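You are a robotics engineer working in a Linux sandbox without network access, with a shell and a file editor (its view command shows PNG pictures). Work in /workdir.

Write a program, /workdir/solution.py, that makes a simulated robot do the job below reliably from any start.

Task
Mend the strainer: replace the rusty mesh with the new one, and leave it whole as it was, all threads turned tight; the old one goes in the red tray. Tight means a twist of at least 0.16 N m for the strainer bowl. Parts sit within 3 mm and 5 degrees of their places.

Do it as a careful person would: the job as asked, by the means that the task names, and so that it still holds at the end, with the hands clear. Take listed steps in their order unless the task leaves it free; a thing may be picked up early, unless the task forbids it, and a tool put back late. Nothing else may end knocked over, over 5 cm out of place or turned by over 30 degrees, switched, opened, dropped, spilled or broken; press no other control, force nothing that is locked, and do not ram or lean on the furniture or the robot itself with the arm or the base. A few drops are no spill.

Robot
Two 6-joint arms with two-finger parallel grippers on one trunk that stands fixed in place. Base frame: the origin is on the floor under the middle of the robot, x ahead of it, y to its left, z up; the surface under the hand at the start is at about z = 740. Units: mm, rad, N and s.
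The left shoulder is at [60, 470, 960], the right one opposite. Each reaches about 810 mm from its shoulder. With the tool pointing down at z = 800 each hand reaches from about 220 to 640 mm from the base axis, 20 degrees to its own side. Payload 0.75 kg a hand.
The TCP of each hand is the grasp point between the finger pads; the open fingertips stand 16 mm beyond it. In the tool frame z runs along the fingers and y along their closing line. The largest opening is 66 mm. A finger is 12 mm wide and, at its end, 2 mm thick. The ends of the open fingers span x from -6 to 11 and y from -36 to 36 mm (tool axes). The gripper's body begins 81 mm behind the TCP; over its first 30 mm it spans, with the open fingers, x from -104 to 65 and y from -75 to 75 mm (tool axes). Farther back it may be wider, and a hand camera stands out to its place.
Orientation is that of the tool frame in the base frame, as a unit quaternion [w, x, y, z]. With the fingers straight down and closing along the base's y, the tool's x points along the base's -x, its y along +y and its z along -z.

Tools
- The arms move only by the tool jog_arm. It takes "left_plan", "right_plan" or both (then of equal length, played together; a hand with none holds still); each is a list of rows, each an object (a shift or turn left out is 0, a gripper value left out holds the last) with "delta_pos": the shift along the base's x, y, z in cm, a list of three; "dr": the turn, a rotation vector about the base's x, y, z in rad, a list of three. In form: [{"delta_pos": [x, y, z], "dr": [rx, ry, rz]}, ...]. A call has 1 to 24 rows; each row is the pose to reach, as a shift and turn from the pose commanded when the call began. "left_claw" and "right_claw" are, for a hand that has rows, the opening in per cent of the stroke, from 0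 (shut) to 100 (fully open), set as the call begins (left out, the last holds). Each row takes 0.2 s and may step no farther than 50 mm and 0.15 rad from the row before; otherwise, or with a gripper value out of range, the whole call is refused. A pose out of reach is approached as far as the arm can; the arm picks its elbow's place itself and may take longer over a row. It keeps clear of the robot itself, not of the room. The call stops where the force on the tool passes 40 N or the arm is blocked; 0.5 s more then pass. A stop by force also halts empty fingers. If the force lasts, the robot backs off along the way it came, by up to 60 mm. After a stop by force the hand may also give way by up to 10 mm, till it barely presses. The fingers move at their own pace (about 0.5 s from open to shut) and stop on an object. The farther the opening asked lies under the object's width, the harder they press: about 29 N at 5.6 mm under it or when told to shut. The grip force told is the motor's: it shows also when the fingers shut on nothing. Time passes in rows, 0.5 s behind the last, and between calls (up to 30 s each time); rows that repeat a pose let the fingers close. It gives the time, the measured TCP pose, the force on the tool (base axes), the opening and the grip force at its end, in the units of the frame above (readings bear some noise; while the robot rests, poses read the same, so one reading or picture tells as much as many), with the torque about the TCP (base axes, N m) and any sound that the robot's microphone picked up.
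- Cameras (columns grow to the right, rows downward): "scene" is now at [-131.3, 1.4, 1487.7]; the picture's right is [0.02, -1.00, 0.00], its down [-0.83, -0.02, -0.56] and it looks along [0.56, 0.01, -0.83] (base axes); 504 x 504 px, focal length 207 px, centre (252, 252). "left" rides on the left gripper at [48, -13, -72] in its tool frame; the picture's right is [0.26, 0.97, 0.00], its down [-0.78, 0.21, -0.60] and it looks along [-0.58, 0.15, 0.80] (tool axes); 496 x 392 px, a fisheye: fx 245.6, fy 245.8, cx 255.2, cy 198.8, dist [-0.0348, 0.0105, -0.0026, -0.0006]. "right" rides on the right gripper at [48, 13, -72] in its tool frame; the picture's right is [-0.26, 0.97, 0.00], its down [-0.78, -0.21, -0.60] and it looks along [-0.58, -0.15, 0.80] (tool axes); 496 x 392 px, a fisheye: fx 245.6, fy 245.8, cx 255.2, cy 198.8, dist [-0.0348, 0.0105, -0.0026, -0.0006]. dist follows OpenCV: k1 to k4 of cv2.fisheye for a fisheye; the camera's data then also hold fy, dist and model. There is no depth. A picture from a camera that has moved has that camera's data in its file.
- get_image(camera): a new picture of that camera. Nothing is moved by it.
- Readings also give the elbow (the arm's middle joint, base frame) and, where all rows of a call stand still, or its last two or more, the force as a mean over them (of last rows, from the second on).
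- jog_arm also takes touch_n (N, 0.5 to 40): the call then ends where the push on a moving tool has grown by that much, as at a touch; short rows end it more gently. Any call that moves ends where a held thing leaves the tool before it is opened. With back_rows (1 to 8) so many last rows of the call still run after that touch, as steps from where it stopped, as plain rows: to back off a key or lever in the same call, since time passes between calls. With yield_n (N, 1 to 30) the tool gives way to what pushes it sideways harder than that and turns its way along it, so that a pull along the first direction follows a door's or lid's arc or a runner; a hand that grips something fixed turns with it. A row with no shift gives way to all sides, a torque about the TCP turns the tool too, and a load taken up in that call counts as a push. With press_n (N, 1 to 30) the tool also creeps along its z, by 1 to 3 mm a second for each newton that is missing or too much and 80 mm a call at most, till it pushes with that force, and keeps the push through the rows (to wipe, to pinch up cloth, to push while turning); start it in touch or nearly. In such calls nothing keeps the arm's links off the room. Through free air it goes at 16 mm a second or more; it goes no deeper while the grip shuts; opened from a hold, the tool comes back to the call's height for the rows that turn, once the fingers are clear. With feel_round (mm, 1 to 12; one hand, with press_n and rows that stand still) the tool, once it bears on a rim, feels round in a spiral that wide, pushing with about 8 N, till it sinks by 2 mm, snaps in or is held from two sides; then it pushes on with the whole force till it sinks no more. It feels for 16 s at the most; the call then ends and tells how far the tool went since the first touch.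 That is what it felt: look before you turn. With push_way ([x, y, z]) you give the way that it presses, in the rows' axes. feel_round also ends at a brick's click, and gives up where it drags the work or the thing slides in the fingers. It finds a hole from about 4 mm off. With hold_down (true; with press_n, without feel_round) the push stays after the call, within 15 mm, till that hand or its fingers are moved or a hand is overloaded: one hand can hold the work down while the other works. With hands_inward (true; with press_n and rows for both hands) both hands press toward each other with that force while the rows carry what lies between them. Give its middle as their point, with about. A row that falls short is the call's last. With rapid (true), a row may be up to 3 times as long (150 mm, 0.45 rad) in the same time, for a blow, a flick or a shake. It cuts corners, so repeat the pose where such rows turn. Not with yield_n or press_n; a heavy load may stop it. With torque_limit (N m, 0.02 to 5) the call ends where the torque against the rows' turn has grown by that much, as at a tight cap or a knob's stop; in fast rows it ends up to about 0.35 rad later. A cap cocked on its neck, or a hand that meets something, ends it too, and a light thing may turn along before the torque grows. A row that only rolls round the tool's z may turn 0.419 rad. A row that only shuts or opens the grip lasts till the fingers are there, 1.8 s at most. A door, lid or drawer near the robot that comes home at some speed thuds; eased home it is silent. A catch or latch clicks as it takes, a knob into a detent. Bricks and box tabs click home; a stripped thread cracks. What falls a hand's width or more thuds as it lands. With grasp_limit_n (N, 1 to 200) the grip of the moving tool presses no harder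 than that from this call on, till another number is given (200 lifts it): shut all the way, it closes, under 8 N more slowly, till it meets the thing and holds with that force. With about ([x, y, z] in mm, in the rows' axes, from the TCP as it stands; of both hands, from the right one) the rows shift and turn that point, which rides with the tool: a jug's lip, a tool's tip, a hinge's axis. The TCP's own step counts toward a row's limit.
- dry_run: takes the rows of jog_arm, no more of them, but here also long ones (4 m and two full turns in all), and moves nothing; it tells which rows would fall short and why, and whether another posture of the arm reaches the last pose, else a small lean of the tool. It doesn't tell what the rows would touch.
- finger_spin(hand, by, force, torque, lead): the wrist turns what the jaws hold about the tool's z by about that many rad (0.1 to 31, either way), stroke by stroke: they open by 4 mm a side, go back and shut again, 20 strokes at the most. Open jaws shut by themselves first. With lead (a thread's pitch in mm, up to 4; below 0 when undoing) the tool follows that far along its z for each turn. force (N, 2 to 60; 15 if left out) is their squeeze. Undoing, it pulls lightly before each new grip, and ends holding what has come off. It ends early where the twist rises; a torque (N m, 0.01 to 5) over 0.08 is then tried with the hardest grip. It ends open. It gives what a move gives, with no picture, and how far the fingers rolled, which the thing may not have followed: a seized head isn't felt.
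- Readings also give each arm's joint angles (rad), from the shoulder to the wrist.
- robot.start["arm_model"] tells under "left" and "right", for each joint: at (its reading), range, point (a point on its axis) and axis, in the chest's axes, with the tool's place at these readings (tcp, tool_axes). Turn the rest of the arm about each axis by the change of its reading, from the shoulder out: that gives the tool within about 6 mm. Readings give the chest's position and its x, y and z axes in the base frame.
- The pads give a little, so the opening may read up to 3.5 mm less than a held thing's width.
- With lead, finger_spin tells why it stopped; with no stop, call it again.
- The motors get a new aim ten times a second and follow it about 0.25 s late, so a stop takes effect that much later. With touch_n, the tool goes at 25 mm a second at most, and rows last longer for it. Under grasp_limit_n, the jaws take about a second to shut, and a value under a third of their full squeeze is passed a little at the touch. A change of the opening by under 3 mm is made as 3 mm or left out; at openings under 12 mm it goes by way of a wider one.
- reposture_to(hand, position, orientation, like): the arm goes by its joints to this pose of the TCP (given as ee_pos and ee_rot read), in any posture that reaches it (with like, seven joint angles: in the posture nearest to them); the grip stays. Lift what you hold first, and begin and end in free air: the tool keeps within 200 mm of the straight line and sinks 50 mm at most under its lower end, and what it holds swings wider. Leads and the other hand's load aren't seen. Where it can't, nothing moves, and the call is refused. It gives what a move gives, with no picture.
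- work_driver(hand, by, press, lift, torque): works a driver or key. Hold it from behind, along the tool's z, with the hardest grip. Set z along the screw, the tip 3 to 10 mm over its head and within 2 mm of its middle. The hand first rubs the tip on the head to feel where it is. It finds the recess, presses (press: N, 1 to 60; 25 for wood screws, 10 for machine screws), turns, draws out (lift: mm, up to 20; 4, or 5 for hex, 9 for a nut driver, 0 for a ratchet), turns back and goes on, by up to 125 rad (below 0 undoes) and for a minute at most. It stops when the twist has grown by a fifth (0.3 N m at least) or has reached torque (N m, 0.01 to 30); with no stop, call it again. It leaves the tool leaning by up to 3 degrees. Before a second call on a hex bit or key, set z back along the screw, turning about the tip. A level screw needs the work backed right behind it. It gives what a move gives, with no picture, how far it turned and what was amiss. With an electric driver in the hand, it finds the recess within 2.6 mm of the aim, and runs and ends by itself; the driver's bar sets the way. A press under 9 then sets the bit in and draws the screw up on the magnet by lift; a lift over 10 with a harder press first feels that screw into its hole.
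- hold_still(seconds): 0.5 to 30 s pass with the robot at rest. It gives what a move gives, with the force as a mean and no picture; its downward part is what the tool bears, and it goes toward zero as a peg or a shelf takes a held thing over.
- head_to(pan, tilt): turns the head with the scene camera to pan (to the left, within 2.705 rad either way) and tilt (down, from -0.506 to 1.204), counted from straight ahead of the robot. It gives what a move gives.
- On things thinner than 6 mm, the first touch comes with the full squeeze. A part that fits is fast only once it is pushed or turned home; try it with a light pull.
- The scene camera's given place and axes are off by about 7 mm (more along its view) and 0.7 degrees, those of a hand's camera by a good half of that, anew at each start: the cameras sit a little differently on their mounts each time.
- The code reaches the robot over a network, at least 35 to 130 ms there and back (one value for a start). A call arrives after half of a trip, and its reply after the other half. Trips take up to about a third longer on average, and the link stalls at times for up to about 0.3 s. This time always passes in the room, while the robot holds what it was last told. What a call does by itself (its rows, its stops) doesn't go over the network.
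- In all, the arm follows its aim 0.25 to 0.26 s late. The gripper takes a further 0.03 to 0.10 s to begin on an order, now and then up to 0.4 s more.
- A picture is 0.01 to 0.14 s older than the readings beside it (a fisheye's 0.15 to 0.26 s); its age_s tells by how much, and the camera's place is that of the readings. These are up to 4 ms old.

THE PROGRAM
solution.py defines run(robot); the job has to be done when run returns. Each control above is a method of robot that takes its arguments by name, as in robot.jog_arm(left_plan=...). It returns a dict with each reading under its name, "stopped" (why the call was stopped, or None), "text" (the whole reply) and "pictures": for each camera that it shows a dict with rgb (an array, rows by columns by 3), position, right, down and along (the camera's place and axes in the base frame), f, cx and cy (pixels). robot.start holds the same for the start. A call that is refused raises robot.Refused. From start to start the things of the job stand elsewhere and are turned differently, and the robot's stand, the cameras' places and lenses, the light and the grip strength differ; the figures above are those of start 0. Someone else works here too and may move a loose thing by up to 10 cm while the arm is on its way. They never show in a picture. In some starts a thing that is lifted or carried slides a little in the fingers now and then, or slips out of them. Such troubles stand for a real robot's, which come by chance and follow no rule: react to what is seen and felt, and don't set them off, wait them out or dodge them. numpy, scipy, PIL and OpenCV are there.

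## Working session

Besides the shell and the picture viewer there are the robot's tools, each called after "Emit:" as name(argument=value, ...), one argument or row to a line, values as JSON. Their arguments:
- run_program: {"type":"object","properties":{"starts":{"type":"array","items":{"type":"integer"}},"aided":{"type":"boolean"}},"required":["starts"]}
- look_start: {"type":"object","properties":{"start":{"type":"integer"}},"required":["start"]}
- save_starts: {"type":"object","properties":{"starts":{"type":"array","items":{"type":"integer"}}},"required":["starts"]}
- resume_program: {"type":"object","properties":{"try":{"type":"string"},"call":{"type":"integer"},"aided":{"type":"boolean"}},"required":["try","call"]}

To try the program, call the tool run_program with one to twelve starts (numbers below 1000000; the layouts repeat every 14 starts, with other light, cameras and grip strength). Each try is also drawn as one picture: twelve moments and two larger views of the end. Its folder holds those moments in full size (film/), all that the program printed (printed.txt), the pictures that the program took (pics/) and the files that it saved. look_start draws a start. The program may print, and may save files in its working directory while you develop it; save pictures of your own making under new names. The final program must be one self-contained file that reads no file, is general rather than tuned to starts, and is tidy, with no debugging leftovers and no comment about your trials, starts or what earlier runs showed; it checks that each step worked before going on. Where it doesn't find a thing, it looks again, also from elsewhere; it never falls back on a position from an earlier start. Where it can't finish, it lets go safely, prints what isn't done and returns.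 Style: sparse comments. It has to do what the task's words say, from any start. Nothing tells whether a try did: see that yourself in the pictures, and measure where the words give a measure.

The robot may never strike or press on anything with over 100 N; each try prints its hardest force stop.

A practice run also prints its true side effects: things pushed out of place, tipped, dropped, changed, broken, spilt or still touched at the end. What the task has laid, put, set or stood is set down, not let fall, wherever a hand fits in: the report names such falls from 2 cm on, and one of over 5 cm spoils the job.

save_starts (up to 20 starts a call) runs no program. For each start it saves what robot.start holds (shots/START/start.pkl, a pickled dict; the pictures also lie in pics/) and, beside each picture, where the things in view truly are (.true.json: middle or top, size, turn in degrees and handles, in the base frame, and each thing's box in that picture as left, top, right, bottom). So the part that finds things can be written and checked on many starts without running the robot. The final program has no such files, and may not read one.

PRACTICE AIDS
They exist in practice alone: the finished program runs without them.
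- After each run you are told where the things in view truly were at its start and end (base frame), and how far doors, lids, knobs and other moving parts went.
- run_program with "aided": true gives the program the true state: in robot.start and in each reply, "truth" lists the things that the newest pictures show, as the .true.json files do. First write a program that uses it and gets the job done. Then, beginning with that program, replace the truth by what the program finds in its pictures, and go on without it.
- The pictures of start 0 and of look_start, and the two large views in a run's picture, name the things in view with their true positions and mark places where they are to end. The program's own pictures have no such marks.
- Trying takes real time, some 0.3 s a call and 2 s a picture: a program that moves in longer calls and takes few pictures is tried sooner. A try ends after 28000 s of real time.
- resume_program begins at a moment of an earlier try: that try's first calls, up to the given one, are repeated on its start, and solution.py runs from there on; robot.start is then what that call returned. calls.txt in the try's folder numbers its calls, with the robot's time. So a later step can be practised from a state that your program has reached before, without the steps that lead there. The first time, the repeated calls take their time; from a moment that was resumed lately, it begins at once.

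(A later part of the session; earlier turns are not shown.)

```bash
cd /workdir && cat src/50_bench.py src/30_shapes.py
```

```text
# ---------------------------------------------------------------- looking and moving about

SEEN, SURE = 0.45, 0.55
NEAREST = 255.0


def hand_pose(point, yaw, tilt, axis=Z, tip=TIP):
    R = turn(between(Z, axis)) @ attitude(yaw, tilt)
    return pose(point - R @ tip, R)


def facing(T):
    """The heading toward which the hand at T looks."""
    return bearing(np.cross(T[:3, 1], Z))


def at_height(p, z):
    return np.array([p[0], p[1], z])


def grounded(T):
    return aligned(shifted(T, (TABLE - T[2, 3]) * Z))


def note(*what):
    pass


class Bench:
    """What is on the table, and the ways to look at it and to move among it."""

    def __init__(self, robot):
        self.link = Link(robot)
        self.arms = self.right, self.left = Arm(self.link, "right"), Arm(self.link, "left")
        self.cover, self.bowl, self.keeper = cover(), bowl(), keeper()
        self.old, self.new = mesh("rusty mesh"), mesh("new mesh")
        self.parts = [self.old, self.new, self.keeper, self.bowl, self.cover]
        self.stack = [self.old, self.keeper, self.bowl, self.cover]
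        self.tray = tray()
        self.H = self.ground = None
        self.shunned, self.misses = [], 0
        self.surveyed = self.head_lost = self.steadied = False

    def loose_parts(self, but=None):
        """The parts that are known to rest on the table."""
        busy = self.stack + [arm.held for arm in self.arms] + [but]
        return [part for part in self.parts if part.T is not None and not part.lost and part not in busy]

    def obstacles(self, but=None):
        """Upright drums (place, radius, top) round all that stands on the table."""
        if self.H is None:
            return []
        drums = [(self.H[:3, 3], 31, TABLE + head(self.stack).height), (self.H[:3, 3], 60, TABLE + PLATE)]
        for x, y, radius, top in ((54, 30, 42, PLATE), (46, 11, 13, 52), (63, 0, 17, 52)):
            drums += [(place, radius, TABLE + top) for place in apply(self.H, rectangle(x, y, 0))]
        for thing in [self.tray] + self.loose_parts(but):
            ends = apply(thing.T, [[0, 0, 0], [0, 0, thing.height]])
            lean = flat(thing.T[:3, 2])
            drums.append((ends.mean(0), thing.radius + lean * thing.height / 2, ends[:, 2].max() + lean * thing.radius))
        return drums

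    def clearance(self, T, but=None, fingers=FINGERS):
        """The gap between the hand at T and everything else."""
        body = apply(T, HAND)
        points = np.r_[body, apply(T, fingers)]
        gaps = [np.maximum(np.hypot(*(points - place)[:, :2].T) - radius, points[:, 2] - top).min()
                for place, radius, top in self.obstacles(but)]
        return min(gaps + [body[:, 2].min() - TABLE])

    def hands_apart(self, T):
        """The gap between the right hand at T and the left one, where that holds the head down."""
        if not self.steadied:
            return np.inf
        return np.linalg.norm(apply(T, HAND)[:, None] - apply(self.left.tool, HAND), axis=2).min()

    def way(self, arm, goal):
        """A route to a tool pose over whatever stands between, or None."""
        start = arm.tool
        line = np.linspace(start[:3, 3], goal[:3, 3], 20)
        tops = [top for place, radius, top in self.obstacles() if np.hypot(*(line - place)[:, :2].T).min() < radius + 110]
        floor = 15 + max(tops + [TABLE + (200 if self.H is None else 62)])
        points = np.r_[HAND, FINGERS]
        if arm.held:
            points = np.r_[points, apply(arm.grasp, octagon(arm.held.radius, 0))]

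        def raised(T):
            return arm.in_reach(shifted(T, max(0, floor - apply(T, points)[:, 2].min()) * Z))

        def plumb(T, yaw):
            return raised(pose(T[:3, 3], attitude(yaw)))

        midway = pose(line[10])
        for stops in ([], [plumb(start, facing(start)), plumb(midway, arm.outward(line[10])), plumb(goal, facing(goal))]):
            path = arm.route([raised(start), *stops, raised(goal), goal], 36)
            if path:
                return path
        return None

    def go(self, arm, goal):
        path = self.way(arm, goal)
        if path is None:
            raise Trouble(f"the {arm.side} arm has no way to {np.round(goal[:3, 3])}")
        arm.follow(path)

    def rest(self, arm):
        place = np.array([arm.shoulder[0] + 300, 0.8 * arm.shoulder[1], TABLE + 250])
        if np.linalg.norm(arm.tool[:3, 3] - place) > 60:
            self.go(arm, hand_pose(place, arm.outward(place), 0))

    def travel(self, arm, goal):
        if not self.steadied:
            self.rest(self.left if arm is self.right else self.right)
        self.go(arm, goal)

    def scan(self, *things):
        """The scene camera's view, and where it shows these things to stand."""
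        for arm in self.arms:
            self.rest(arm)
        for pan, tilt in ((0, 1.0), (-0.3, 0.85), (0.3, 1.15)):
            self.link.call("head_to", pan=pan, tilt=tilt)
            view = View(self.link.picture("scene"))
            fits = [search(view, thing, lambda p: (np.abs(p[:, 0] - 420) < 280) & (np.abs(p[:, 1]) < 600))
                    for thing in things]
            note("survey", *[(fit.p, fit.score) for fit in fits])
            missing = [thing.name for thing, fit in zip(things, fits) if fit.score < SURE]
            if not missing:
                return view, *(grounded(fit.T) for fit in fits)
        raise Trouble(f"the {missing[0]} is nowhere in sight")

    def survey(self):
        """Find the strainer, the tray and the bare table."""
        view, self.H, self.tray.T = self.scan(head(self.stack), self.tray)
        self.ground = Ground(view, [(self.H[:3, 3], 104), (self.tray.T[:3, 3], self.tray.radius)])
        self.surveyed = True

    def calibrate(self, arm):
        """Learn the hand camera's place and the joints' errors from four views of the strainer."""
        strainer = head(self.stack)
        top = apply(self.H, strainer.height * Z)
        arm.grip(arm.STROKE)
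        shots = []
        for swing, tilt, back, up in ((0, 0.1, 130, 25), (0.9, 0.2, 70, 35), (-0.9, 0.2, 70, 35), (0, 0.3, 40, 30)):
            yaw = arm.outward(top) + swing
            self.travel(arm, arm.in_reach(hand_pose(top - back * heading(yaw) + up * Z, yaw, tilt)))
            shots.append((self.link.picture(arm.side), arm.q))
        arm.mount = find_mount([picture for picture, _ in shots], arm.mount, arm.width)[0]
        sightings = []
        for picture, q in shots:
            view = arm.view(picture, q)
            fit = track(view, strainer, self.H, 35, lean=0.06)
            note("view", fit.p, fit.score)
            if fit.score > SURE:
                sightings.append((q, inverse(view.T) @ fit.T))
        if len(sightings) < 3 or arm.calibrate(sightings) > 6:
            self.surveyed = False
            raise Trouble(f"the {arm.side} hand's views of the strainer do not agree")
        q, seen = sightings[-1]
        found = aligned(arm.tool_at(q) @ arm.mount @ seen)
        apart = at_height((self.H - found)[:3, 3], 0)
        arm.offset, self.H = arm.offset + apart, shifted(found, apart)
        note("calibrated", arm.bias * 1e3, arm.offset, found[:3, 3])

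    def see_head(self, view, blockers=()):
        fit = revisit(view, head(self.stack), aligned(self.H), (8, 30, 130), blockers, lean=0.015)
        note("head", fit.p, fit.axis * 57.3, fit.score, fit.weakest)
        self.head_lost = fit.score < SEEN
        if self.head_lost:
            raise Trouble("the strainer is not where it was")
        self.H = fit.T
        return fit.T

    def sees_tray(self, view, blockers=()):
        guesses = sweep(view, self.tray, [grounded(self.tray.T)], 35, blockers, view.tint(self.tray), keep=6)
        fit = polish(view, self.tray, guesses, [0.02, 0.02, self.tray.spin, 10, 10, 1], blockers)
        note("tray", fit.p, fit.score, fit.weakest, likeness(view, self.tray, fit.T))
        if fit.score * likeness(view, self.tray, fit.T) > 0.35:
            self.tray.T = fit.T
        return self.tray.T is fit.T

    def see_part(self, view, part):
        """The pose of a part that is on the head or about where it was on the table."""
        if part in self.stack:
            part.T = self.see_head(view) @ pose(part.level * Z)
            return part.T
        fit = revisit(view.of(part), part, aligned(part.T) if part.upright else part.T, (7, 22),
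                      lean=0.02 if part.upright else 0.08)
        note(part.name, fit.p, fit.axis * 57.3, fit.score, fit.weakest)
        if fit.weakest < SEEN:
            part.lost = True
            raise Trouble(f"the {part.name} is not where it was")
        part.T = fit.T
        return fit.T

    def see_held(self, arm, view):
        """Measure how the part sits in the fingers."""
        part, local = arm.held, view.of(arm.held).within(arm.tool)
        if not arm.holds:
            raise Trouble(f"the {part.name} is no longer in the fingers")
        spread, down = [0.04, 0.04, part.spin, 3, 1.5, 3], -arm.tool[2, :3]

        def fitted(slide, swing, yaw=0.0):
            guess = pose(TIP + slide * down, turn(swing * Y)) @ shifted(arm.grasp, -TIP) @ pose(R=turn(yaw * Z))
            fit = refine(local, part.shape, guess, spread, blur=5)
            fit.score -= 0.02 * bool(slide or swing) + 0.001 * abs(slide)
            return fit

        fits = [fitted(0, 0, yaw) for yaw in part.turns]
        for slides, swings in (((-3, 0, 4), (0, 0.1, -0.1)), (range(-8, 33, 4), (0, 0.1, -0.1, 0.25, -0.25))):
            fits += [fitted(slide, swing) for slide in slides for swing in swings]
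            fit = refine(local, part.shape, max(fits, key=lambda fit: fit.score).T, spread, blur=1.3)
            if fit.score > 0.62:
                break
        note("held", fit.p, fit.axis * 57.3, fit.score)
        if fit.score > SURE or fit.score > 0.4 and np.linalg.norm(fit.p - arm.grasp[:3, 3]) < 4:
            arm.grasp = fit.T
        part.T = arm.tool @ arm.grasp
        return part.T

    def look_down(self, post, back, up):
        """A picture of a place on the table, by the hand on its side."""
        arm = self.left if post[1] > 0 else self.right
        yaw = arm.outward(post)
        tops = [top + 20 for place, radius, top in self.obstacles() if flat(place - post) < radius + back + 110]
        place = np.maximum(post - back * heading(yaw), [NEAREST, -np.inf, 0])
        arm.grip(arm.STROKE)
        self.travel(arm, arm.in_reach(hand_pose(at_height(place, max(tops + [TABLE + up])), yaw, 0)))
        return arm.look()

    def locate_head(self):
        for back, up in ((90, 200), (150, 220), (30, 240)):
            with contextlib.suppress(Trouble):
                self.see_head(self.look_down(self.H[:3, 3], back, up))
                return
        raise Trouble("the strainer is nowhere in sight")

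    def spot(self, view, part, post):
        """The part's likeliest pose in a view of the place post, on the table or on the strainer's plate."""
        def on_table(places):
            free = self.ground.open_at(places) & (np.hypot(*(places - post[:2]).T) < 280)
            for other in [self.H] + [other.T for other in self.loose_parts(part)]:
                free &= np.hypot(*(places - other[:2, 3]).T) > 35
            return free & (np.min([np.hypot(*(places - arm.shoulder[:2]).T) for arm in self.arms], 0) < 720)

        def on_plate(places):
            return on_table(places) & np.all(np.abs((places - self.H[:2, 3]) @ self.H[:2, :2]) < [95, 70], 1)

        fits = []
        for level, allowed in ((0, on_table), (PLATE, on_plate)):
            fit = search(view.within(pose(level * Z)), part, allowed, [(head(self.stack).shape, shifted(self.H, -level * Z))])
            fits.append(Fit(shifted(fit.T, level * Z), fit.score))
        return max(fits, key=lambda fit: fit.score)

    def locate(self, part):
        """Look for a part, first near where it was, then farther and farther off; after a miss, from other places."""
        aside = 60 * bool(self.misses) * heading(2.4 * self.misses)
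        posts = [np.array([x, y, TABLE]) + aside for y in (230, 60, -70, -230, -400) for x in (340, 520)]
        if part.T is not None:
            posts = [part.middle + aside] + sorted(posts, key=lambda post: flat(post - part.middle))
        for post in posts:
            for back, up in ((90, 170), (50, 110), (70, 120)):
                fit = self.spot(self.look_down(post, back, up), part, post)
                note("search", part.name, post, fit.p, fit.axis, fit.score)
                if fit.score < 0.5:
                    break
                post, before = apply(fit.T, part.height / 2 * Z), post
                if up < 170 and flat(post - before) < 20 and fit.score > SURE:
                    part.T, part.lost = fit.T, False
                    return
        self.misses += 1
        raise Trouble(f"the {part.name} is nowhere in sight")


# ---------------------------------------------------------------- the things (mm, from each one's foot)

def rectangle(a, b, z, x=0.0):
    return np.array([[x + a, b, z], [x - a, b, z], [x - a, -b, z], [x + a, -b, z]], float)


def octagon(r, z):
    return np.array([r * heading(k * math.pi / 4) + z * Z for k in range(8)])


def box(low, high):
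    return np.array(low, float), np.array(high, float)


def on_axis(z0, z1):
    return np.outer(np.linspace(z0, z1, 8), Z)


def standing(period=0.0):
    """Poses upright on the table, through one period of the thing's turn."""
    return [pose(TABLE * Z, turn(yaw * Z)) for yaw in np.arange(0, period + 0.01, 0.2)]


def upended(height):
    return [pose((TABLE + height) * Z, turn(math.pi * X))]


def lying(radius, pitch=0.0, period=2 * math.pi):
    """Poses on its side, with the thing's x pointing up."""
    return [pose((TABLE + radius) * Z, turn(yaw * Z) @ turn((pitch - math.pi / 2) * Y))
            for yaw in np.arange(0, period, math.pi / 8)]


class Thing:
    """marks: points that show its tint; rests: the ways in which it can rest on the table."""

    def __init__(self, name, shape, tint, marks, rests, radius, height, turns=(0.0,), spin=1e-3):
        self.name, self.shape, self.tint, self.marks, self.rests = name, shape, tint, marks, rests
        self.radius, self.height, self.turns, self.spin = radius, height, turns, spin
        self.T = None


class Part(Thing):
    """A part of the strainer.

    seat, loose, entry, clear: its foot's height on the head when home, when only set on,
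    where it begins to fit, and when free.
    level: that height now, while it is on the head.
    hold: the height on it that the fingertips reach down to; width: its width there.
    waist: the height and width at which it is taken when it has fallen over.
    """

    def __init__(self, *thing, seat, loose, entry, clear, hold, width, waist, snaps=False, **options):
        super().__init__(*thing, **options)
        self.seat, self.loose, self.entry, self.clear = seat, loose, entry, clear
        self.level, self.hold, self.width, self.waist, self.snaps = seat, hold, width, waist, snaps
        self.lying_pitch = math.acos(self.rests[-1][2, 2])
        self.lost = self.stuck = False

    @property
    def upright(self):
        return self.T[2, 2] > 0.9

    @property
    def span(self):
        return self.width if self.upright else self.waist[1]

    @property
    def middle(self):
        return apply(self.T, self.height / 2 * Z)


PLATE, SEAT = 16.0, 58.0
BODY = Shape(rims=[(31, SEAT), (31, 24.5)], walls=[(31, 24.5, SEAT)],
             rings=[rectangle(84.6, 59.5, PLATE), rectangle(85, 60, 0),
                    rectangle(6.1, 21, 51, 46.7), rectangle(6.1, 21, 51, -46.7)],
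             boxes=[box((-84.6, -59.5, 0), (84.6, 59.5, PLATE)), box((-58, -9, 28), (58, 9, 46)),
                    box((56, -13, 24), (75, 13, 50)), box((-75, -13, 24), (-56, 13, 50)),
                    box((40.6, -21, 0), (52.8, 21, 51)), box((-52.8, -21, 0), (-40.6, 21, 51))])
BARE = BODY.carrying(Shape(rims=[(20.8, SEAT), (20.1, 67), (11, 68.3), (3.96, 119)],
                           walls=[(11, SEAT, 68.3), (3.96, 68.3, 119)], glass=[(20.1, SEAT, 67)]))
TUBE = Shape(rims=[(15, 52.3), (11.55, 52.3), (15, 0)], walls=[(14.4, 0, 52.3)])
HAT = Shape(rims=[(15.05, 4.2), (15.05, 0), (4.2, 0), (8.7, 4.2), (8.3, 17)],
            walls=[(15.05, 0, 4.2), (8.7, 4.2, 16)])
JAR = Shape(rims=[(25, 74.3), (25, 12), (25, 0)], walls=[(15, 79.4, 93), (22.5, 0.5, 73)], glass=[(25, 0, 74.3)],
            rings=[octagon(16.3, 93), octagon(16.3, 79.4)])
SLEEVE = Shape(rims=[(29, 0), (29, 97.5), (27, 101), (10.4, 101), (10.3, 116)],
               walls=[(29, 0, 97.5), (10.4, 101, 115)], boxes=[box((-19, -19, 90), (19, 19, 101))])
DISH = Shape(rings=[rectangle(65, 55, 30), rectangle(61, 51, 30)])


def mesh(name):
    return Part(name, TUBE, anything, on_axis(10, 52), standing() + lying(15, period=math.pi), 15, 52.3,
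                seat=SEAT, loose=SEAT, entry=68.3, clear=119, hold=34, width=28.8, waist=(38, 28.8))


def keeper():
    return Part("keeper", HAT, red_speck, on_axis(3, 14), standing() + upended(17) + lying(13.5, -0.47), 15, 17,
                seat=110.3, loose=111.3, entry=119, clear=119, hold=8.5, width=16.8, waist=(2, 29), snaps=True)


def bowl():
    return Part("bowl", JAR, anything, on_axis(10, 90), standing(0.7) + lying(25), 25, 93, turns=(-0.26, 0, 0.26),
                spin=0.15, seat=SEAT, loose=64.5, entry=67, clear=128, hold=50, width=48.8, waist=(54, 48.8))


def cover():
    return Part("cover", SLEEVE, blue, np.r_[on_axis(20, 95), octagon(18, 101)], standing() + lying(29), 29, 116,
                seat=SEAT, loose=59, entry=132.3, clear=151, hold=106, width=20.4, waist=(111, 20.4), snaps=True)


def tray():
    return Thing("tray", DISH, red, np.r_[rectangle(45, 35, 18), rectangle(25, 20, 18)], standing(math.pi),
                 85, 30, spin=0.15)


def head(stack):
    """The head as it looks with these parts on it."""
    shape, top, tint, marks = BARE, 119, anything, on_axis(30, 90)
    for part in stack:
        top = max(top, part.level + part.height)
        if part.shape is SLEEVE:
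            shape, tint, marks = BODY.carrying(SLEEVE, part.level), blue, part.marks + SEAT * Z
        elif part.shape is JAR:
            shape = BODY.carrying(Shape(JAR.rims[:1], JAR.walls, JAR.glass), part.level)
        else:
            shape = shape.carrying(part.shape, part.level)
    return Thing("head", shape, tint, marks, standing(math.pi), 104, top, spin=0.1)
```

```bash
cd /workdir && cat src/20_vision.py; cat src/dev_proxy.py src/x4.py src/none.py
```

```text
# ---------------------------------------------------------------- shapes and edge fitting

class Shape:
    """Edges and solids of a thing about its z axis.

    rims: (r, z); walls: (r, z0, z1), opaque drums; glass: clear drums;
    rings: closed polygons; boxes: (low corner, high corner), which only hide edges.
    """

    def __init__(self, rims=(), walls=(), glass=(), rings=(), boxes=()):
        self.rims, self.walls, self.glass = list(rims), list(walls), list(glass)
        self.rings, self.boxes = list(rings), list(boxes)
        lines = [self.circle(r, z) for r, z in self.rims]
        lines += [self.line(a, b) for ring in self.rings
                  for a, b in zip(ring, np.roll(ring, 1, axis=0))]
        self.fixed = lines

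    @staticmethod
    def circle(r, z):
        n = max(12, int(math.pi * r))
        a = np.arange(n) * 2 * math.pi / n
        return (np.c_[r * np.cos(a), r * np.sin(a), np.full(n, z)],
                np.c_[-np.sin(a), np.cos(a), np.zeros(n)] * 2 * math.pi * r / n)

    @staticmethod
    def line(a, b):
        a, b = np.array(a, float), np.array(b, float)
        n = max(2, int(np.linalg.norm(b - a) / 3))
        return a + np.outer((np.arange(n) + 0.5) / n, b - a), np.tile((b - a) / n, (n, 1))

    def carrying(self, other, height=0.0):
        up = height * Z
        return Shape(self.rims + [(r, z + height) for r, z in other.rims],
                     self.walls + [(r, a + height, b + height) for r, a, b in other.walls],
                     self.glass + [(r, a + height, b + height) for r, a, b in other.glass],
                     self.rings + [ring + up for ring in other.rings],
                     self.boxes + [(lo + up, hi + up) for lo, hi in other.boxes])

    def edges(self, eye):
        """Edge points that show from eye, and the step along the edge at each."""
        lines = list(self.fixed)
        for r, z0, z1 in self.walls + self.glass:
            if flat(eye) > r * 1.05:
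                for side in (-1, 1):
                    foot = r * heading(bearing(eye) + side * math.acos(r / flat(eye)))
                    lines.append(self.line(foot + z0 * Z, foot + z1 * Z))
        points, steps = (np.concatenate(part) for part in zip(*lines))
        seen = ~self.hides(eye, points, -0.3)
        return points[seen], steps[seen]

    def hides(self, eye, points, margin):
        d = points - eye
        d = np.where(np.abs(d) < 1e-9, 1e-9, d)
        hidden = np.zeros(len(points), bool)
        a, b = (d[:, :2] ** 2).sum(1), d[:, :2] @ eye[:2]
        for r, z0, z1 in self.walls:
            disc = b * b - a * (eye[:2] @ eye[:2] - (r + margin) ** 2)
            root = np.sqrt(np.maximum(disc, 0))
            u, v = (z0 - margin - eye[2]) / d[:, 2], (z1 + margin - eye[2]) / d[:, 2]
            enter = np.maximum(np.maximum((-b - root) / a, np.minimum(u, v)), 0)
            leave = np.minimum(np.minimum((-b + root) / a, np.maximum(u, v)), 1)
            hidden |= (disc > 0) & (leave > enter)
        for lo, hi in self.boxes:
            u, v = (lo - margin - eye) / d, (hi + margin - eye) / d
            enter = np.maximum(np.minimum(u, v).max(1), 0)
            hidden |= np.minimum(np.maximum(u, v).min(1), 1) > enter
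        return hidden


class View:
    """A picture with its camera's pose."""

    BINS = 12

    def __init__(self, picture, T=None):
        self.lens = picture
        self.rgb = cv2.GaussianBlur(np.asarray(picture["rgb"], np.float32), (0, 0), 0.7)
        self.size = np.array(self.rgb.shape[1::-1])
        self.T = self.given(picture) if T is None else T
        self.open = np.ones(self.rgb.shape[:2], np.uint8)
        if "dist" in picture:
            v, u = np.indices(self.open.shape)
            self.open[np.hypot(u - picture["cx"], v - picture["cy"]) > 1.02 * picture["f"]] = 0
        self.open[:3] = self.open[-3:] = self.open[:, :3] = self.open[:, -3:] = 0
        self._response, self._tints = None, {}

    @staticmethod
    def given(picture):
        u, _, v = np.linalg.svd(np.array([picture[k] for k in ("right", "down", "along")]).T)
        return pose(picture["position"], u @ v)

    def within(self, frame):
        view = copy.copy(self)
        view.T = inverse(frame) @ self.T
        return view

    def of(self, thing):
        """The view in which to look for a thing: for a mesh, with its holes filled in."""
        if thing.shape is not TUBE:
            return self
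        view = copy.copy(self)
        view.rgb, view._response = cv2.morphologyEx(self.rgb, cv2.MORPH_CLOSE, np.ones((5, 5))), None
        return view

    @property
    def eye(self):
        return self.T[:3, 3]

    def stretch(self, angle):
        k, a2 = self.lens["dist"], angle * angle
        return 1 + a2 * (k[0] + a2 * (k[1] + a2 * (k[2] + a2 * k[3])))

    def project(self, points):
        q = (points - self.eye) @ self.T[:3, :3]
        if "dist" in self.lens:
            r = np.hypot(q[..., 0], q[..., 1]) + 1e-9
            angle = np.minimum(np.arctan2(r, q[..., 2]), 1.6)
            scale = angle * self.stretch(angle) / r
        else:
            scale = 1 / np.maximum(q[..., 2], 1e-3)
        lens = self.lens
        return (q[..., :2] * scale[..., None] * [lens["f"], lens.get("fy", lens["f"])]
                + [lens["cx"], lens["cy"]])

    def ray(self, uv):
        lens = self.lens
        xy = (np.asarray(uv, float) - [lens["cx"], lens["cy"]]) / [lens["f"], lens.get("fy", lens["f"])]
        r = np.linalg.norm(xy, axis=-1, keepdims=True) + 1e-9
        angle = np.arctan(r)
        if "dist" in lens:
            for _ in range(8):
                angle = r / self.stretch(angle)
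        return np.concatenate([np.sin(angle) * xy / r, np.cos(angle)], -1) @ self.T[:3, :3].T

    def on_level(self, uv, z):
        d = self.ray(uv)
        return self.eye + d * (z - self.eye[2]) / np.minimum(d[..., 2:], -1e-3)

    def pixel(self, uv):
        q = np.clip(np.rint(uv), 0, self.size - 1).astype(int)
        return q[..., 1], q[..., 0]

    def shows(self, uv):
        return self.open[self.pixel(uv)] > 0

    def colour(self, uv):
        uv = np.asarray(uv, np.float32)
        return cv2.remap(self.rgb, uv[..., 0], uv[..., 1], cv2.INTER_LINEAR,
                         borderMode=cv2.BORDER_REPLICATE)

    def outline(self, shape, T, blockers=()):
        """Model points of the visible edges, their pixels, normals and weights."""
        points, steps = shape.edges(apply(inverse(T), self.eye))
        world = apply(T, points)
        uv = self.project(world)
        along = (self.project(apply(T, points + 0.05 * steps)) - uv) / 0.05
        seen = self.shows(uv)
        for other, at in blockers:
            back = inverse(at)
            seen &= ~other.hides(apply(back, self.eye), apply(back, world), 1.0)
        weight = np.minimum(np.linalg.norm(along, axis=1) / 4, 1.5)
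        return points[seen], uv[seen], (unit(along)[:, ::-1] * [-1, 1])[seen], weight[seen]

    def crossings(self, uv, normal, span, keep=4):
        """The clearest edges across each normal: their offsets and strengths (0 to 1)."""
        s = np.arange(-span - 1.5, span + 1.6, 0.5)
        across = uv[:, None] + s[None, :, None] * normal[:, None]
        tangent = (normal[:, ::-1] * [-1, 1])[:, None]
        profile = sum(self.colour(across + k * tangent) for k in (-1.5, 0, 1.5)) / 3
        slope = np.linalg.norm(profile[:, 2:] - profile[:, :-2], axis=2)
        a, b, c = slope[:, :-2], slope[:, 1:-1], slope[:, 2:]
        floor = 2.5 + 0.03 * profile[:, 2:-2].mean(2)
        strength = np.where((b > a) & (b >= c), b ** 3 / (b ** 3 + floor ** 3), 0)
        offset = s[2:-2] + np.clip(0.25 * (a - c) / np.minimum(a - 2 * b + c, -1e-6), -0.5, 0.5)
        best = np.argsort(-strength, axis=1)[:, :keep]
        return np.take_along_axis(offset, best, 1), np.take_along_axis(strength, best, 1)

    def response(self):
        """For each edge direction, a smooth map of how well the picture shows such an edge."""
        if self._response is None:
            gx, gy = (cv2.Sobel(self.rgb, cv2.CV_32F, dx, 1 - dx) / 8 for dx in (1, 0))
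            xx, xy, yy = (cv2.GaussianBlur((a * b).sum(2), (0, 0), 0.8)
                          for a, b in ((gx, gx), (gx, gy), (gy, gy)))
            energy = xx + yy
            norm = energy + 0.5 * cv2.GaussianBlur(energy, (0, 0), 3) + (2.5 + 0.03 * self.rgb.mean(2)) ** 2
            maps = []
            for k in range(self.BINS):
                c, s = math.cos(k * 2 * math.pi / self.BINS), math.sin(k * 2 * math.pi / self.BINS)
                aligned = np.maximum(((xx - yy) * c + 2 * xy * s) / (energy + 1e-6), 0)
                maps.append(cv2.GaussianBlur(aligned ** 2 * energy / norm * self.open, (0, 0), 1.0))
            self._response = np.array(maps)
        return self._response

    def slide(self, uv, normal, weight, shifts):
        """Edge support for an outline at each of several pixel shifts."""
        bins = np.rint(np.arctan2(normal[:, 1], normal[:, 0]) * self.BINS / math.pi).astype(int)
        rows, cols = self.pixel(uv[None] + shifts[:, None])
        return self.response()[bins % self.BINS, rows, cols] @ weight / (weight.sum() + 5)

    def tint(self, thing):
        if thing.tint not in self._tints:
            mask = (thing.tint(self.rgb) * self.open).astype(np.float32)
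            self._tints[thing.tint] = cv2.GaussianBlur(mask, (0, 0), 0.6)
        return self._tints[thing.tint]

    def tinted(self, tint, marks, shifts):
        """How well the better half of the marks fall on the tint, at each pixel shift."""
        values = tint[self.pixel(self.project(marks)[None] + shifts[:, None])]
        return np.sort(values, 1)[:, len(marks) // 2:].mean(1)


class Fit:
    """score: the share of the outline that lies on edges; weakest: that share in the worst direction."""

    def __init__(self, T, score, weakest=0.0):
        self.T, self.score, self.weakest = T, score, weakest

    @property
    def p(self):
        return self.T[:3, 3]

    @property
    def axis(self):
        return self.T[:3, 2]


def refine(view, shape, T, spread, prior=None, blockers=(), blur=3.0):
    """Draw a shape's pose onto the picture's edges.

    spread: how far the pose may stray from the prior, as three turns about the
    shape's own axes and three shifts along the world's.
    """
    prior = T if prior is None else prior
    stiff = 1 / np.asarray(spread, float) ** 2
    for sigma in [s for s in (5.0, 3.0, 2.0, 1.3, 0.9, 0.7) if s <= blur]:
        points, uv, normal, weight = view.outline(shape, T, blockers)
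        if len(points) < 8:
            return Fit(T, 0.0)
        offset, strength = view.crossings(uv, normal, math.ceil(3 * sigma))
        world = apply(T, points)
        moves = [np.cross(T[:3, k], world - T[:3, 3]) for k in range(3)] + list(np.eye(3))
        J = np.stack([((view.project(world + 1e-3 * m) - uv) * normal).sum(1) / 1e-3 for m in moves], 1)
        strayed = np.r_[turn_of(prior[:3, :3].T @ T[:3, :3]), T[:3, 3] - prior[:3, 3]]
        step = np.zeros(6)
        for _ in range(4):
            like = strength * np.exp(-0.5 * ((offset - (J @ step)[:, None]) / sigma) ** 2)
            share = like / (like.sum(1, keepdims=True) + 0.25) * weight[:, None] / (1 + sigma) ** 2
            step = np.linalg.solve(J.T @ (J * share.sum(1)[:, None]) + np.diag(stiff),
                                   J.T @ (share * offset).sum(1) - stiff * strayed)
        T = pose(T[:3, 3] + step[3:], T[:3, :3] @ turn(step[:3]))
    support = weight * (strength * np.exp(-0.5 * (offset - (J @ step)[:, None]) ** 2)).max(1)
    shares = np.linalg.solve((normal.T * weight) @ normal + 2.5 * np.eye(2), (normal.T * support) @ normal)
    return Fit(T, support.sum() / (weight.sum() + 5), np.linalg.eigvals(shares).real.min())


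def pixel_grid(radius, step):
    a = np.arange(-(radius // step), radius // step + 1) * step
    grid = np.stack(np.meshgrid(a, a), -1).reshape(-1, 2)
    return grid[np.hypot(*grid.T) <= radius]


def sweep(view, thing, guesses, radius, blockers=(), tint=None, keep=4):
    """The likeliest poses within radius (mm, level) of the guesses, by sliding their outlines."""
    found = []
    for T in guesses:
        _, uv, normal, weight = view.outline(thing.shape, T, blockers)
        if len(uv) < 8:
            continue
        marks = apply(T, thing.marks)
        anchor = marks.mean(0)
        scale = view.lens["f"] / np.linalg.norm(anchor - view.eye)
        shifts = pixel_grid(radius * scale + 2, 2 if radius * scale > 12 else 1)
        thin = slice(None, None, 1 + len(uv) // 160)
        support = view.slide(uv[thin], normal[thin], weight[thin], shifts)
        if tint is not None:
            support = support * view.tinted(tint, marks, shifts)
        for _ in range(3 if len(guesses) < 20 else 1):
            k = support.argmax()
            moved = view.on_level(view.project(anchor) + shifts[k], anchor[2]) - anchor
            found.append((support[k], shifted(T, moved)))
            support = np.where(np.hypot(*(shifts - shifts[k]).T) < 5, -1, support)
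    found.sort(key=lambda f: -f[0])
    best = []
    for _, T in found:
        if len(best) < keep and all(np.linalg.norm(T[:3, 3] - B[:3, 3]) > 3
                                    or np.abs(T[:3, :3] - B[:3, :3]).max() > 0.12 for B in best):
            best.append(T)
    return best


def polish(view, thing, guesses, spread, blockers=()):
    fits = [refine(view, thing.shape, T, spread, blockers=blockers, blur=5) for T in guesses]
    if not fits:
        return Fit(np.eye(4), 0.0)
    best = max(fits, key=lambda fit: fit.score)
    return refine(view, thing.shape, best.T, spread, blockers=blockers, blur=2)


def track(view, thing, T, radius=8.0, blockers=(), lean=0.05):
    """A thing's pose, where it is known to within about radius."""
    guesses = [shifted(T @ pose(R=turn(yaw * Z)), dz * Z)
               for yaw in thing.turns for dz in ((-10, 0, 10) if radius > 25 else (0,))]
    spread = [lean, lean, thing.spin, 10, 10, 8]
    return polish(view, thing, sweep(view, thing, guesses, radius, blockers, keep=3 + len(thing.turns)), spread, blockers)


def revisit(view, thing, T, radii, blockers=(), lean=0.02):
    """The pose of a thing last seen at T; it counts as moved only where the picture shows that clearly."""
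    spread = [lean, lean, min(thing.spin, 0.05), 2, 2, 2.5]
    fit = max((refine(view, thing.shape, T, spread, blockers=blockers, blur=blur) for blur in (2, 5)),
              key=lambda fit: fit.score)
    for radius in radii:
        moved = track(view, thing, T, radius, blockers, lean)
        if moved.weakest > fit.weakest + 0.06 and moved.score > fit.score:
            fit = moved
        if fit.score > 0.6:
            break
    return fit


def search(view, thing, allowed, blockers=()):
    """A thing's pose at any allowed place on the table, in any way that it can rest."""
    tint = view.tint(thing)
    pixels = np.argwhere(tint > 0.5)[:, ::-1]
    guesses = []
    for rest in thing.rests:
        anchor = apply(rest, thing.marks.mean(0))
        cells = np.unique(np.rint(view.on_level(pixels, anchor[2])[:, :2] / 40), axis=0) * 40
        guesses += [shifted(rest, np.r_[cell - anchor[:2], 0]) for cell in cells[allowed(cells)]]
    fits = [polish(view, thing, [T], [0.04, 0.04, thing.spin, 10, 10, 6] if abs(T[2, 2]) > 0.9 else
                   [0.2, 0.02, thing.spin, 10, 10, 6], blockers)
            for T in sweep(view, thing, guesses, 30, blockers, tint, keep=10 + len(guesses) // 22)]
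    for fit in fits:
        fit.score = fit.weakest * likeness(view, thing, fit.T) * allowed(apply(fit.T, [thing.height / 2 * Z])[:, :2])[0]
    return max(fits, key=lambda fit: fit.score, default=Fit(np.eye(4), 0.0))


def likeness(view, thing, T):
    """From 0 to 1: the thing is well in view at T, has its tint, and stands out by it."""
    uv = view.project(apply(T, thing.shape.edges(apply(inverse(T), view.eye))[0]))
    hull = cv2.convexHull(uv.astype(np.float32))[:, 0]
    around = hull + 5 * unit(hull - hull.mean(0))
    outside = 0 if thing.tint is anything else view.tint(thing)[view.pixel(around)].mean()
    inside = view.tinted(view.tint(thing), apply(T, thing.marks), np.zeros((1, 2)))[0]
    return min(1, 0.3 + inside) * min(1, 1.15 - outside) * min(1, 0.25 + view.shows(uv).mean())


def blue(rgb):
    r, g, b = cv2.split(rgb)
    return (b > 1.7 * r + 5) & (b > 1.2 * g)


def red(rgb):
    r, g, b = cv2.split(rgb)
    return (r > 1.55 * g + 8) & (g < 1.3 * b + 8)


def red_speck(rgb):
    _, labels, stats, _ = cv2.connectedComponentsWithStats(red(rgb).astype(np.uint8))
    return stats[labels, cv2.CC_STAT_AREA] < 1800


def anything(rgb):
    return np.ones(rgb.shape[:2], bool)


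class Ground:
    """A map of where the table is bare: the smooth, warm or green areas round things that stand on it.

    room: each cell's distance from what is not bare; depth: from what stands at the back.
    """

    CELL, SIZE = 5.0, (136, 280)
    CORNER = np.array([170.0, -700.0, TABLE])

    def __init__(self, view, drums):
        self.points = self.CORNER + self.CELL * np.indices((*self.SIZE, 1))[..., 0].transpose(1, 2, 0)
        shade = np.log(view.colour(view.project(self.points)) + 15)
        slope = np.hypot(*(cv2.Sobel(shade, cv2.CV_32F, dx, 1 - dx) / 8 for dx in (1, 0))).max(2)
        gap = np.min([np.linalg.norm(self.points - place, axis=2) - radius for place, radius in drums], 0)
        near = (gap > 10) & (gap < 110)
        blueness = shade[..., 2] - shade[..., :2].max(2)
        light = shade.max(2)
        plain = ((slope < 0.07) & (blueness < np.percentile(blueness[near], 65) + 0.09)
                 & (light > np.percentile(light[near], 65) - 0.7) & (gap > -20))
        plain = cv2.morphologyEx(plain.astype(np.uint8), cv2.MORPH_OPEN, np.ones((3, 3)))
        count, labels = cv2.connectedComponents(plain, connectivity=4)
        wanted = np.bincount(labels[near & (plain > 0)], minlength=count) > 150
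        bare = cv2.morphologyEx(wanted[labels].astype(np.uint8), cv2.MORPH_CLOSE, np.ones((7, 7)))
        before = cv2.morphologyEx(np.maximum.accumulate(bare[::-1])[::-1].copy(), cv2.MORPH_CLOSE, np.ones((1, 41)))
        self.room = self.CELL * cv2.distanceTransform(np.pad(bare, 1), cv2.DIST_L2, 5)[1:-1, 1:-1]
        self.depth = self.CELL * cv2.distanceTransform(before, cv2.DIST_L2, 5)
        self.front, self.side = self.points[bare > 0, :2].min(0, initial=400)

    def open_at(self, places):
        """Whether places lie on the table, a hand's half width from whatever stands to its right."""
        return (places[:, 0] > self.front - 45) & (places[:, 1] > self.side + 60)


# ---------------------------------------------------------------- the fingers in the picture

def finger_corners(width, side):
    """Tool-frame corners of a finger's outline: root, the tip's two ends, the back."""
    corners = np.array([[-23.35, 5.68, -45], [-2.06, 0, 16], [8.17, 0.14, 16], [13.02, 12.57, -10]])
    return (corners + [0, width / 2, 0]) * [1, side, 1]


def mask_fingers(view, tool, width):
    for side in (-1, 1):
        root, low, high, back = finger_corners(width, side)
        chain = [low + 1.6 * (root - low), low, high, high + 2.6 * (back - high),
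                 np.array([10, side * (width / 2 + 70), -70]), low + 1.6 * (root - low)]
        border = np.concatenate([np.linspace(a, b, 8) for a, b in zip(chain, chain[1:])])
        polygon = [np.rint(view.project(apply(tool, border))).astype(np.int32)]
        cv2.fillPoly(view.open, polygon, 0)
        cv2.polylines(view.open, polygon, True, 0, 4)


def find_mount(pictures, nominal, width):
    """The camera's true pose in the tool frame, from the outline of the fingers."""
    points, steps = [], []
    for side in (-1, 1):
        root, low, high, back = finger_corners(width, side)
        for a, b, start, end, n in ((high, low, 0.2, 0.8, 8), (low, root, 0.04, 1, 24), (back, high, 0, 0.95, 16)):
            points.append(a + np.outer(np.linspace(start, end, n), b - a))
            steps.append(np.tile(side * unit(b - a), (n, 1)))
    points, steps = np.concatenate(points), np.concatenate(steps)
    view = View(pictures[0], nominal)
    view.rgb = np.mean([View(p).rgb.max(2) for p in pictures], 0)

    def outline():
        uv = view.project(points)
        return uv, unit(view.project(points + 0.1 * steps) - uv)[:, ::-1] * [-1, 1]

    normal = outline()[1]
    a = np.arange(-12, 12.1, 1.5)
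    grid = np.stack(np.meshgrid(a, a, a), -1).reshape(-1, 3)
    uv = view.project(points[None] - grid[:, None])
    contrast = np.log((view.colour(uv + 3 * normal) + 10) / (view.colour(uv - 3 * normal) + 10))
    view.T = shifted(nominal, grid[np.clip(contrast, -0.6, 0.6).mean(1).argmax()])
    stiff = 0.5 / np.array([0.005] * 3 + [4.0] * 3) ** 2
    for span in (8, 6, 4, 3, 2, 2):
        uv, normal = outline()
        s = np.arange(-span - 0.5, span + 0.6, 0.5)
        profile = view.colour(uv[:, None] + s[None, :, None] * normal[:, None])
        rise = np.maximum(profile[:, 2:] - profile[:, :-2], 0)
        peak = (rise / (profile[:, :-2] + 10)).argmax(1)
        rise = rise ** 3 * (np.abs(np.arange(rise.shape[1]) - peak[:, None]) <= 4) + 1e-9
        offset = rise @ s[1:-1] / rise.sum(1)
        moves = [np.cross(points - view.eye, axis) for axis in np.eye(3)] + list(-np.eye(3))
        J = np.stack([((view.project(points + 1e-3 * m) - uv) * normal).sum(1) / 1e-3 for m in moves], 1)
        w = (rise.max(1) > 500) / (1 + (offset / (0.3 * span)) ** 2)
        strayed = np.r_[turn_of(view.T[:3, :3] @ nominal[:3, :3].T), view.eye - nominal[:3, 3]]
        step = np.linalg.solve(J.T @ (J * w[:, None]) + np.diag(stiff), J.T @ (w * offset) - stiff * strayed)
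        view.T = pose(view.eye + step[3:], turn(step[:3]) @ view.T[:3, :3])
    return view.T, w.mean()


# ======== dev only ========
import pickle, time, traceback
np.set_printoptions(precision=1, suppress=True, linewidth=200)
RESUME = None
class Proxy:
    def __init__(s, robot):
        s._r = robot; s.start = robot.start; s.Refused = robot.Refused; s.truth = {}; s.base = 0; s.clock = 0
        s.log = [('start', s.pack(s.start))]; s._note(s.start)
    def pack(s, r):
        r = dict(r); r['pictures'] = {k: {**p, 'rgb': cv2.imencode('.png', np.asarray(p['rgb']))[1]} for k, p in (r.get('pictures') or {}).items()}
        return r
    def _note(s, r):
        for t in r.get('truth') or []: s.truth[t['name']] = t
        s.clock = r.get('clock', s.clock)
    def __getattr__(s, name):
        f = getattr(s._r, name)
        def g(**kw):
            snap = JOB and copy.deepcopy(snapshot(JOB, True))
            r = f(**kw); s._note(r); p = s.pack(r); p['_snap'] = snap; p['_call'] = (name, kw); s.log.append((name, p))
            if name == 'get_image' and JOB and kw['camera'] != 'scene':
                a = getattr(JOB, kw['camera'])
                p['_arm'] = dict(tool=a.tool, mount=a.mount, width=a.width, grasp=a.grasp, held=a.held and a.held.name, H=JOB.H, stack=[x.name for x in JOB.stack], parts={x.name: x.T for x in JOB.parts}, side=kw['camera'])
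            extra = {k: v for k, v in r.items() if v and k != 'pictures' and any(w in k for w in ('sound', 'stopped', 'heard'))} if name != 'get_image' else {}
            if extra: note('!!', {k: v for k, v in extra.items() if k in ('stopped', 'heard')})
            return r
        return g
    @property
    def n(s): return s.base + len(s.log) - 1
    def save(s): pickle.dump(s.log, open('log.pkl', 'wb'))
def fmt(x):
    if isinstance(x, (float, np.floating)): return '%.3g' % x if abs(x) < 100 else '%.1f' % x
    if isinstance(x, (tuple, list)): return '(' + ' '.join(map(fmt, x)) + ')'
    return str(x)
JOB = PROXY = None
import builtins
def note(*a):
    with open('notes.txt', 'a') as f: builtins.print(f'[{PROXY.n} {PROXY.clock:.0f}s]', *map(fmt, a), file=f)
def print(*a): note('>>>', *a); builtins.print(f'[{PROXY.n}]', ' '.join(map(str, a))[:130])
def tr(*names): note('TRUE', *[(n, t['centre'], t['yaw'], t['tilt']) for n, t in PROXY.truth.items() if any(k in n for k in names) and 'centre' in t])
def snapshot(job, light=False):
    nm = lambda v: ('@', v.name) if isinstance(v, Thing) else [nm(x) for x in v] if isinstance(v, list) else v
    things = {t.name: {k: getattr(t, k) for k in ('T', 'lost', 'level', 'stuck') if hasattr(t, k)} for t in job.parts + [job.tray]}
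    arms = {a.side: {k: nm(v) for k, v in vars(a).items() if k != 'link'} for a in (job.left, job.right)}
    own = {k: nm(v) for k, v in vars(job).items() if not isinstance(v, (Thing, Arm, Link, Ground)) and k not in ('parts', 'arms')}
    if light: return dict(things=things, arms=arms, own=own)
    return dict(things=things, arms=arms, own=own, ground=job.ground and vars(job.ground), readings={k: v for k, v in job.link.readings.items() if k not in ('pictures', 'truth')}, start=FIRST)
def restore(job, S):
    by = {t.name: t for t in job.parts + [job.tray]}
    un = lambda v: by[v[1]] if isinstance(v, tuple) and len(v) == 2 and isinstance(v[0], str) and v[0] == '@' else [un(x) for x in v] if isinstance(v, list) else v
    for n, d in S['things'].items(): vars(by[n]).update(d)
    for n, d in S['arms'].items(): vars(getattr(job, n)).update({k: un(v) for k, v in d.items()})
    vars(job).update({k: un(v) for k, v in S['own'].items()}); job.link.readings.update(S['readings'])
    if S['ground']: job.ground = Ground.__new__(Ground); vars(job.ground).update(S['ground'])
def mark(tag):
    pickle.dump(snapshot(JOB), open(f'ck_{PROXY.n}.pkl', 'wb')); note('=====', tag)
def run(robot):
    global JOB, PROXY, FIRST
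    PROXY = Proxy(robot); S = None
    FIRST = {**robot.start, 'pictures': {k: {**p, 'rgb': None} for k, p in robot.start.get('pictures', {}).items()}}
    if RESUME:
        import glob
        d = f'/workdir/runs/{RESUME[0]}'; cks = sorted(int(f.split('_')[-1][:-4]) for f in glob.glob(d + '/ck_*.pkl')); ck = max(c for c in cks if c <= RESUME[1])
        S = pickle.load(open(f'{d}/ck_{ck}.pkl', 'rb')); PROXY.start = FIRST = S['start']; PROXY.base = RESUME[1]
        if ck != RESUME[1]:
            L = pickle.load(open(d + '/log.pkl', 'rb')); k = RESUME[1] - cks[0]
            for n, r in L[1:k + 1]: S['readings'].update({a: b for a, b in r.items() if a not in ('pictures', 'truth') and a[0] != '_'})
            S.update(L[k + 1][1].get('_snap') or {}); del L
    JOB = Job(PROXY)
    if S: restore(JOB, S)
    try: body(JOB)
    finally: PROXY.save()
def body(job):
    steps = job.steps()
    for k in range(getattr(job, 'done', 0), len(steps)):
        job.done = k; mark(steps[k][0])
        if not job.attempt(*steps[k]): job.give_up(); print('NOT DONE', steps[k][0]); return
        tr('head')
    job.done = len(steps); mark('end')
def body(job):
    steps = job.steps()
    rng = np.random.default_rng(int(abs(job.link.readings['right_ee_pos'][0]) * 10) + int(np.asarray(FIRST['right_ft_force']).sum() * 10) + 100)
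    plain, left, seen = Bench.go, [3], set()
    def go(s, arm, goal):
        path = s.way(arm, goal)
        key = (job.done, arm.held and arm.held.name)
        if not arm.held or not path or len(path) < 7 or not left[0] or key in seen: return plain(s, arm, goal)
        seen.add(key)
        if rng.random() > 0.42: return plain(s, arm, goal)
        left[0] -= 1; k = rng.integers(2, len(path) - 2)
        arm.follow(path[:k], False); note('INJECT slip', arm.held.name, (arm.tool @ arm.grasp)[:3, 3])
        arm.send([arm.hung(q) for q in path[k:k + 2]], **{arm.side + '_claw': 100.0}); arm.grip(0); job.link.call('hold_still', seconds=3); job.link.picture('scene'); tr(arm.held.name)
        raise Stopped('INJECTED SLIP')
    Bench.go = go
    for k in range(getattr(job, 'done', 0), len(steps)):
        job.done = k; name = steps[k][0]; mark(name)
        if not job.attempt(*steps[k]): job.give_up(); print('NOT DONE', name); return
    job.done = len(steps); mark('end')
```

```bash
cd /workdir && ls runs | tail -12; cat tools/n.sh; grep -n -E "INJECT|>>>|=====|search|TRUE" runs/036_start210/notes.txt | cut -c1-200 | head -70
```

```text
035_start208
035_start209
036_start210
036_start211
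036_start212
036_start214
036_start215
036_start216
036_start218
036_start219
036_start220
036_start222
#!/bin/sh
# n.sh run from to [exclude regex]
echo "== $1"; awk -F'[][ ]' -v a=$2 -v b=$3 '$2>=a && $2<=b' /workdir/runs/$1/notes.txt | grep -v -E "\] (${4:-TRUE})" | cut -c1-125
1:[0 0s] ===== finding the strainer
3:[4 7s] ===== sighting it with the left hand
9:[13 26s] ===== sighting it with the right hand
15:[23 47s] ===== fetching the new mesh
16:[27 54s] search new mesh [340. 230. 740.] [426.8 289.  747.3] [-0. -0.  1.] 0.695
17:[30 62s] search new mesh [426.7 288.8 773.4] [422.9 288.5 751.9] [0. 0. 1.] 0.779
31:[44 110s] INJECT slip new mesh [381.8 159.3 818.5]
32:[48 116s] TRUE (new mesh (332.0 126.0 755.0) 113.0 90)
33:[48 116s] >>> While fetching the new mesh: INJECTED SLIP.
34:[53 123s] search new mesh [360.8  93.1 849.4] [356.4 148.3 754.7] [-0.9 -0.4 -0. ] 0.701
35:[56 131s] search new mesh [332.4 137.9 754.2] [356.4 149.2 757.4] [-0.9 -0.4 -0. ] 0.796
52:[78 180s] ===== taking off the cover
80:[104 221s] ===== taking off the bowl
143:[180 333s] ===== taking off the keeper
168:[199 356s] INJECT slip keeper [ 541.2 -291.2  875. ]
170:[203 362s] TRUE (mesh keeper (545.0 -313.0 748.0) -95 0)
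171:[203 362s] >>> While taking off the keeper: INJECTED SLIP.
172:[208 369s] search keeper [ 573.7 -350.9  887.9] [ 543.4 -304.2  739.1] [0. 0. 1.] 0.78
173:[211 372s] search keeper [ 543.4 -304.2  747.6] [ 543.  -304.2  738. ] [0. 0. 1.] 0.779
174:[211 372s] ===== putting the rusty mesh in the tray
200:[232 398s] INJECT slip rusty mesh [ 415.1 -275.6  876.1]
202:[236 404s] TRUE (rusty mesh (445.0 -362.0 770.0) 131.0 180)
203:[236 404s] >>> While putting the rusty mesh in the tray: INJECTED SLIP.
204:[241 412s] search rusty mesh [ 416.  -306.6  881. ] [ 444.3 -354.   743.3] [-0.  0.  1.] 0.765
205:[244 419s] search rusty mesh [ 444.1 -353.7  769.4] [ 442.7 -353.9  745.1] [-0.  0.  1.] 0.767
206:[244 419s] ===== putting on the new mesh
255:[282 466s] ===== pressing on the keeper
286:[309 499s] ===== screwing on the bowl
393:[425 637s] ===== pressing on the cover
444:[462 681s] ===== checking the work
448:[469 693s] ===== end
```

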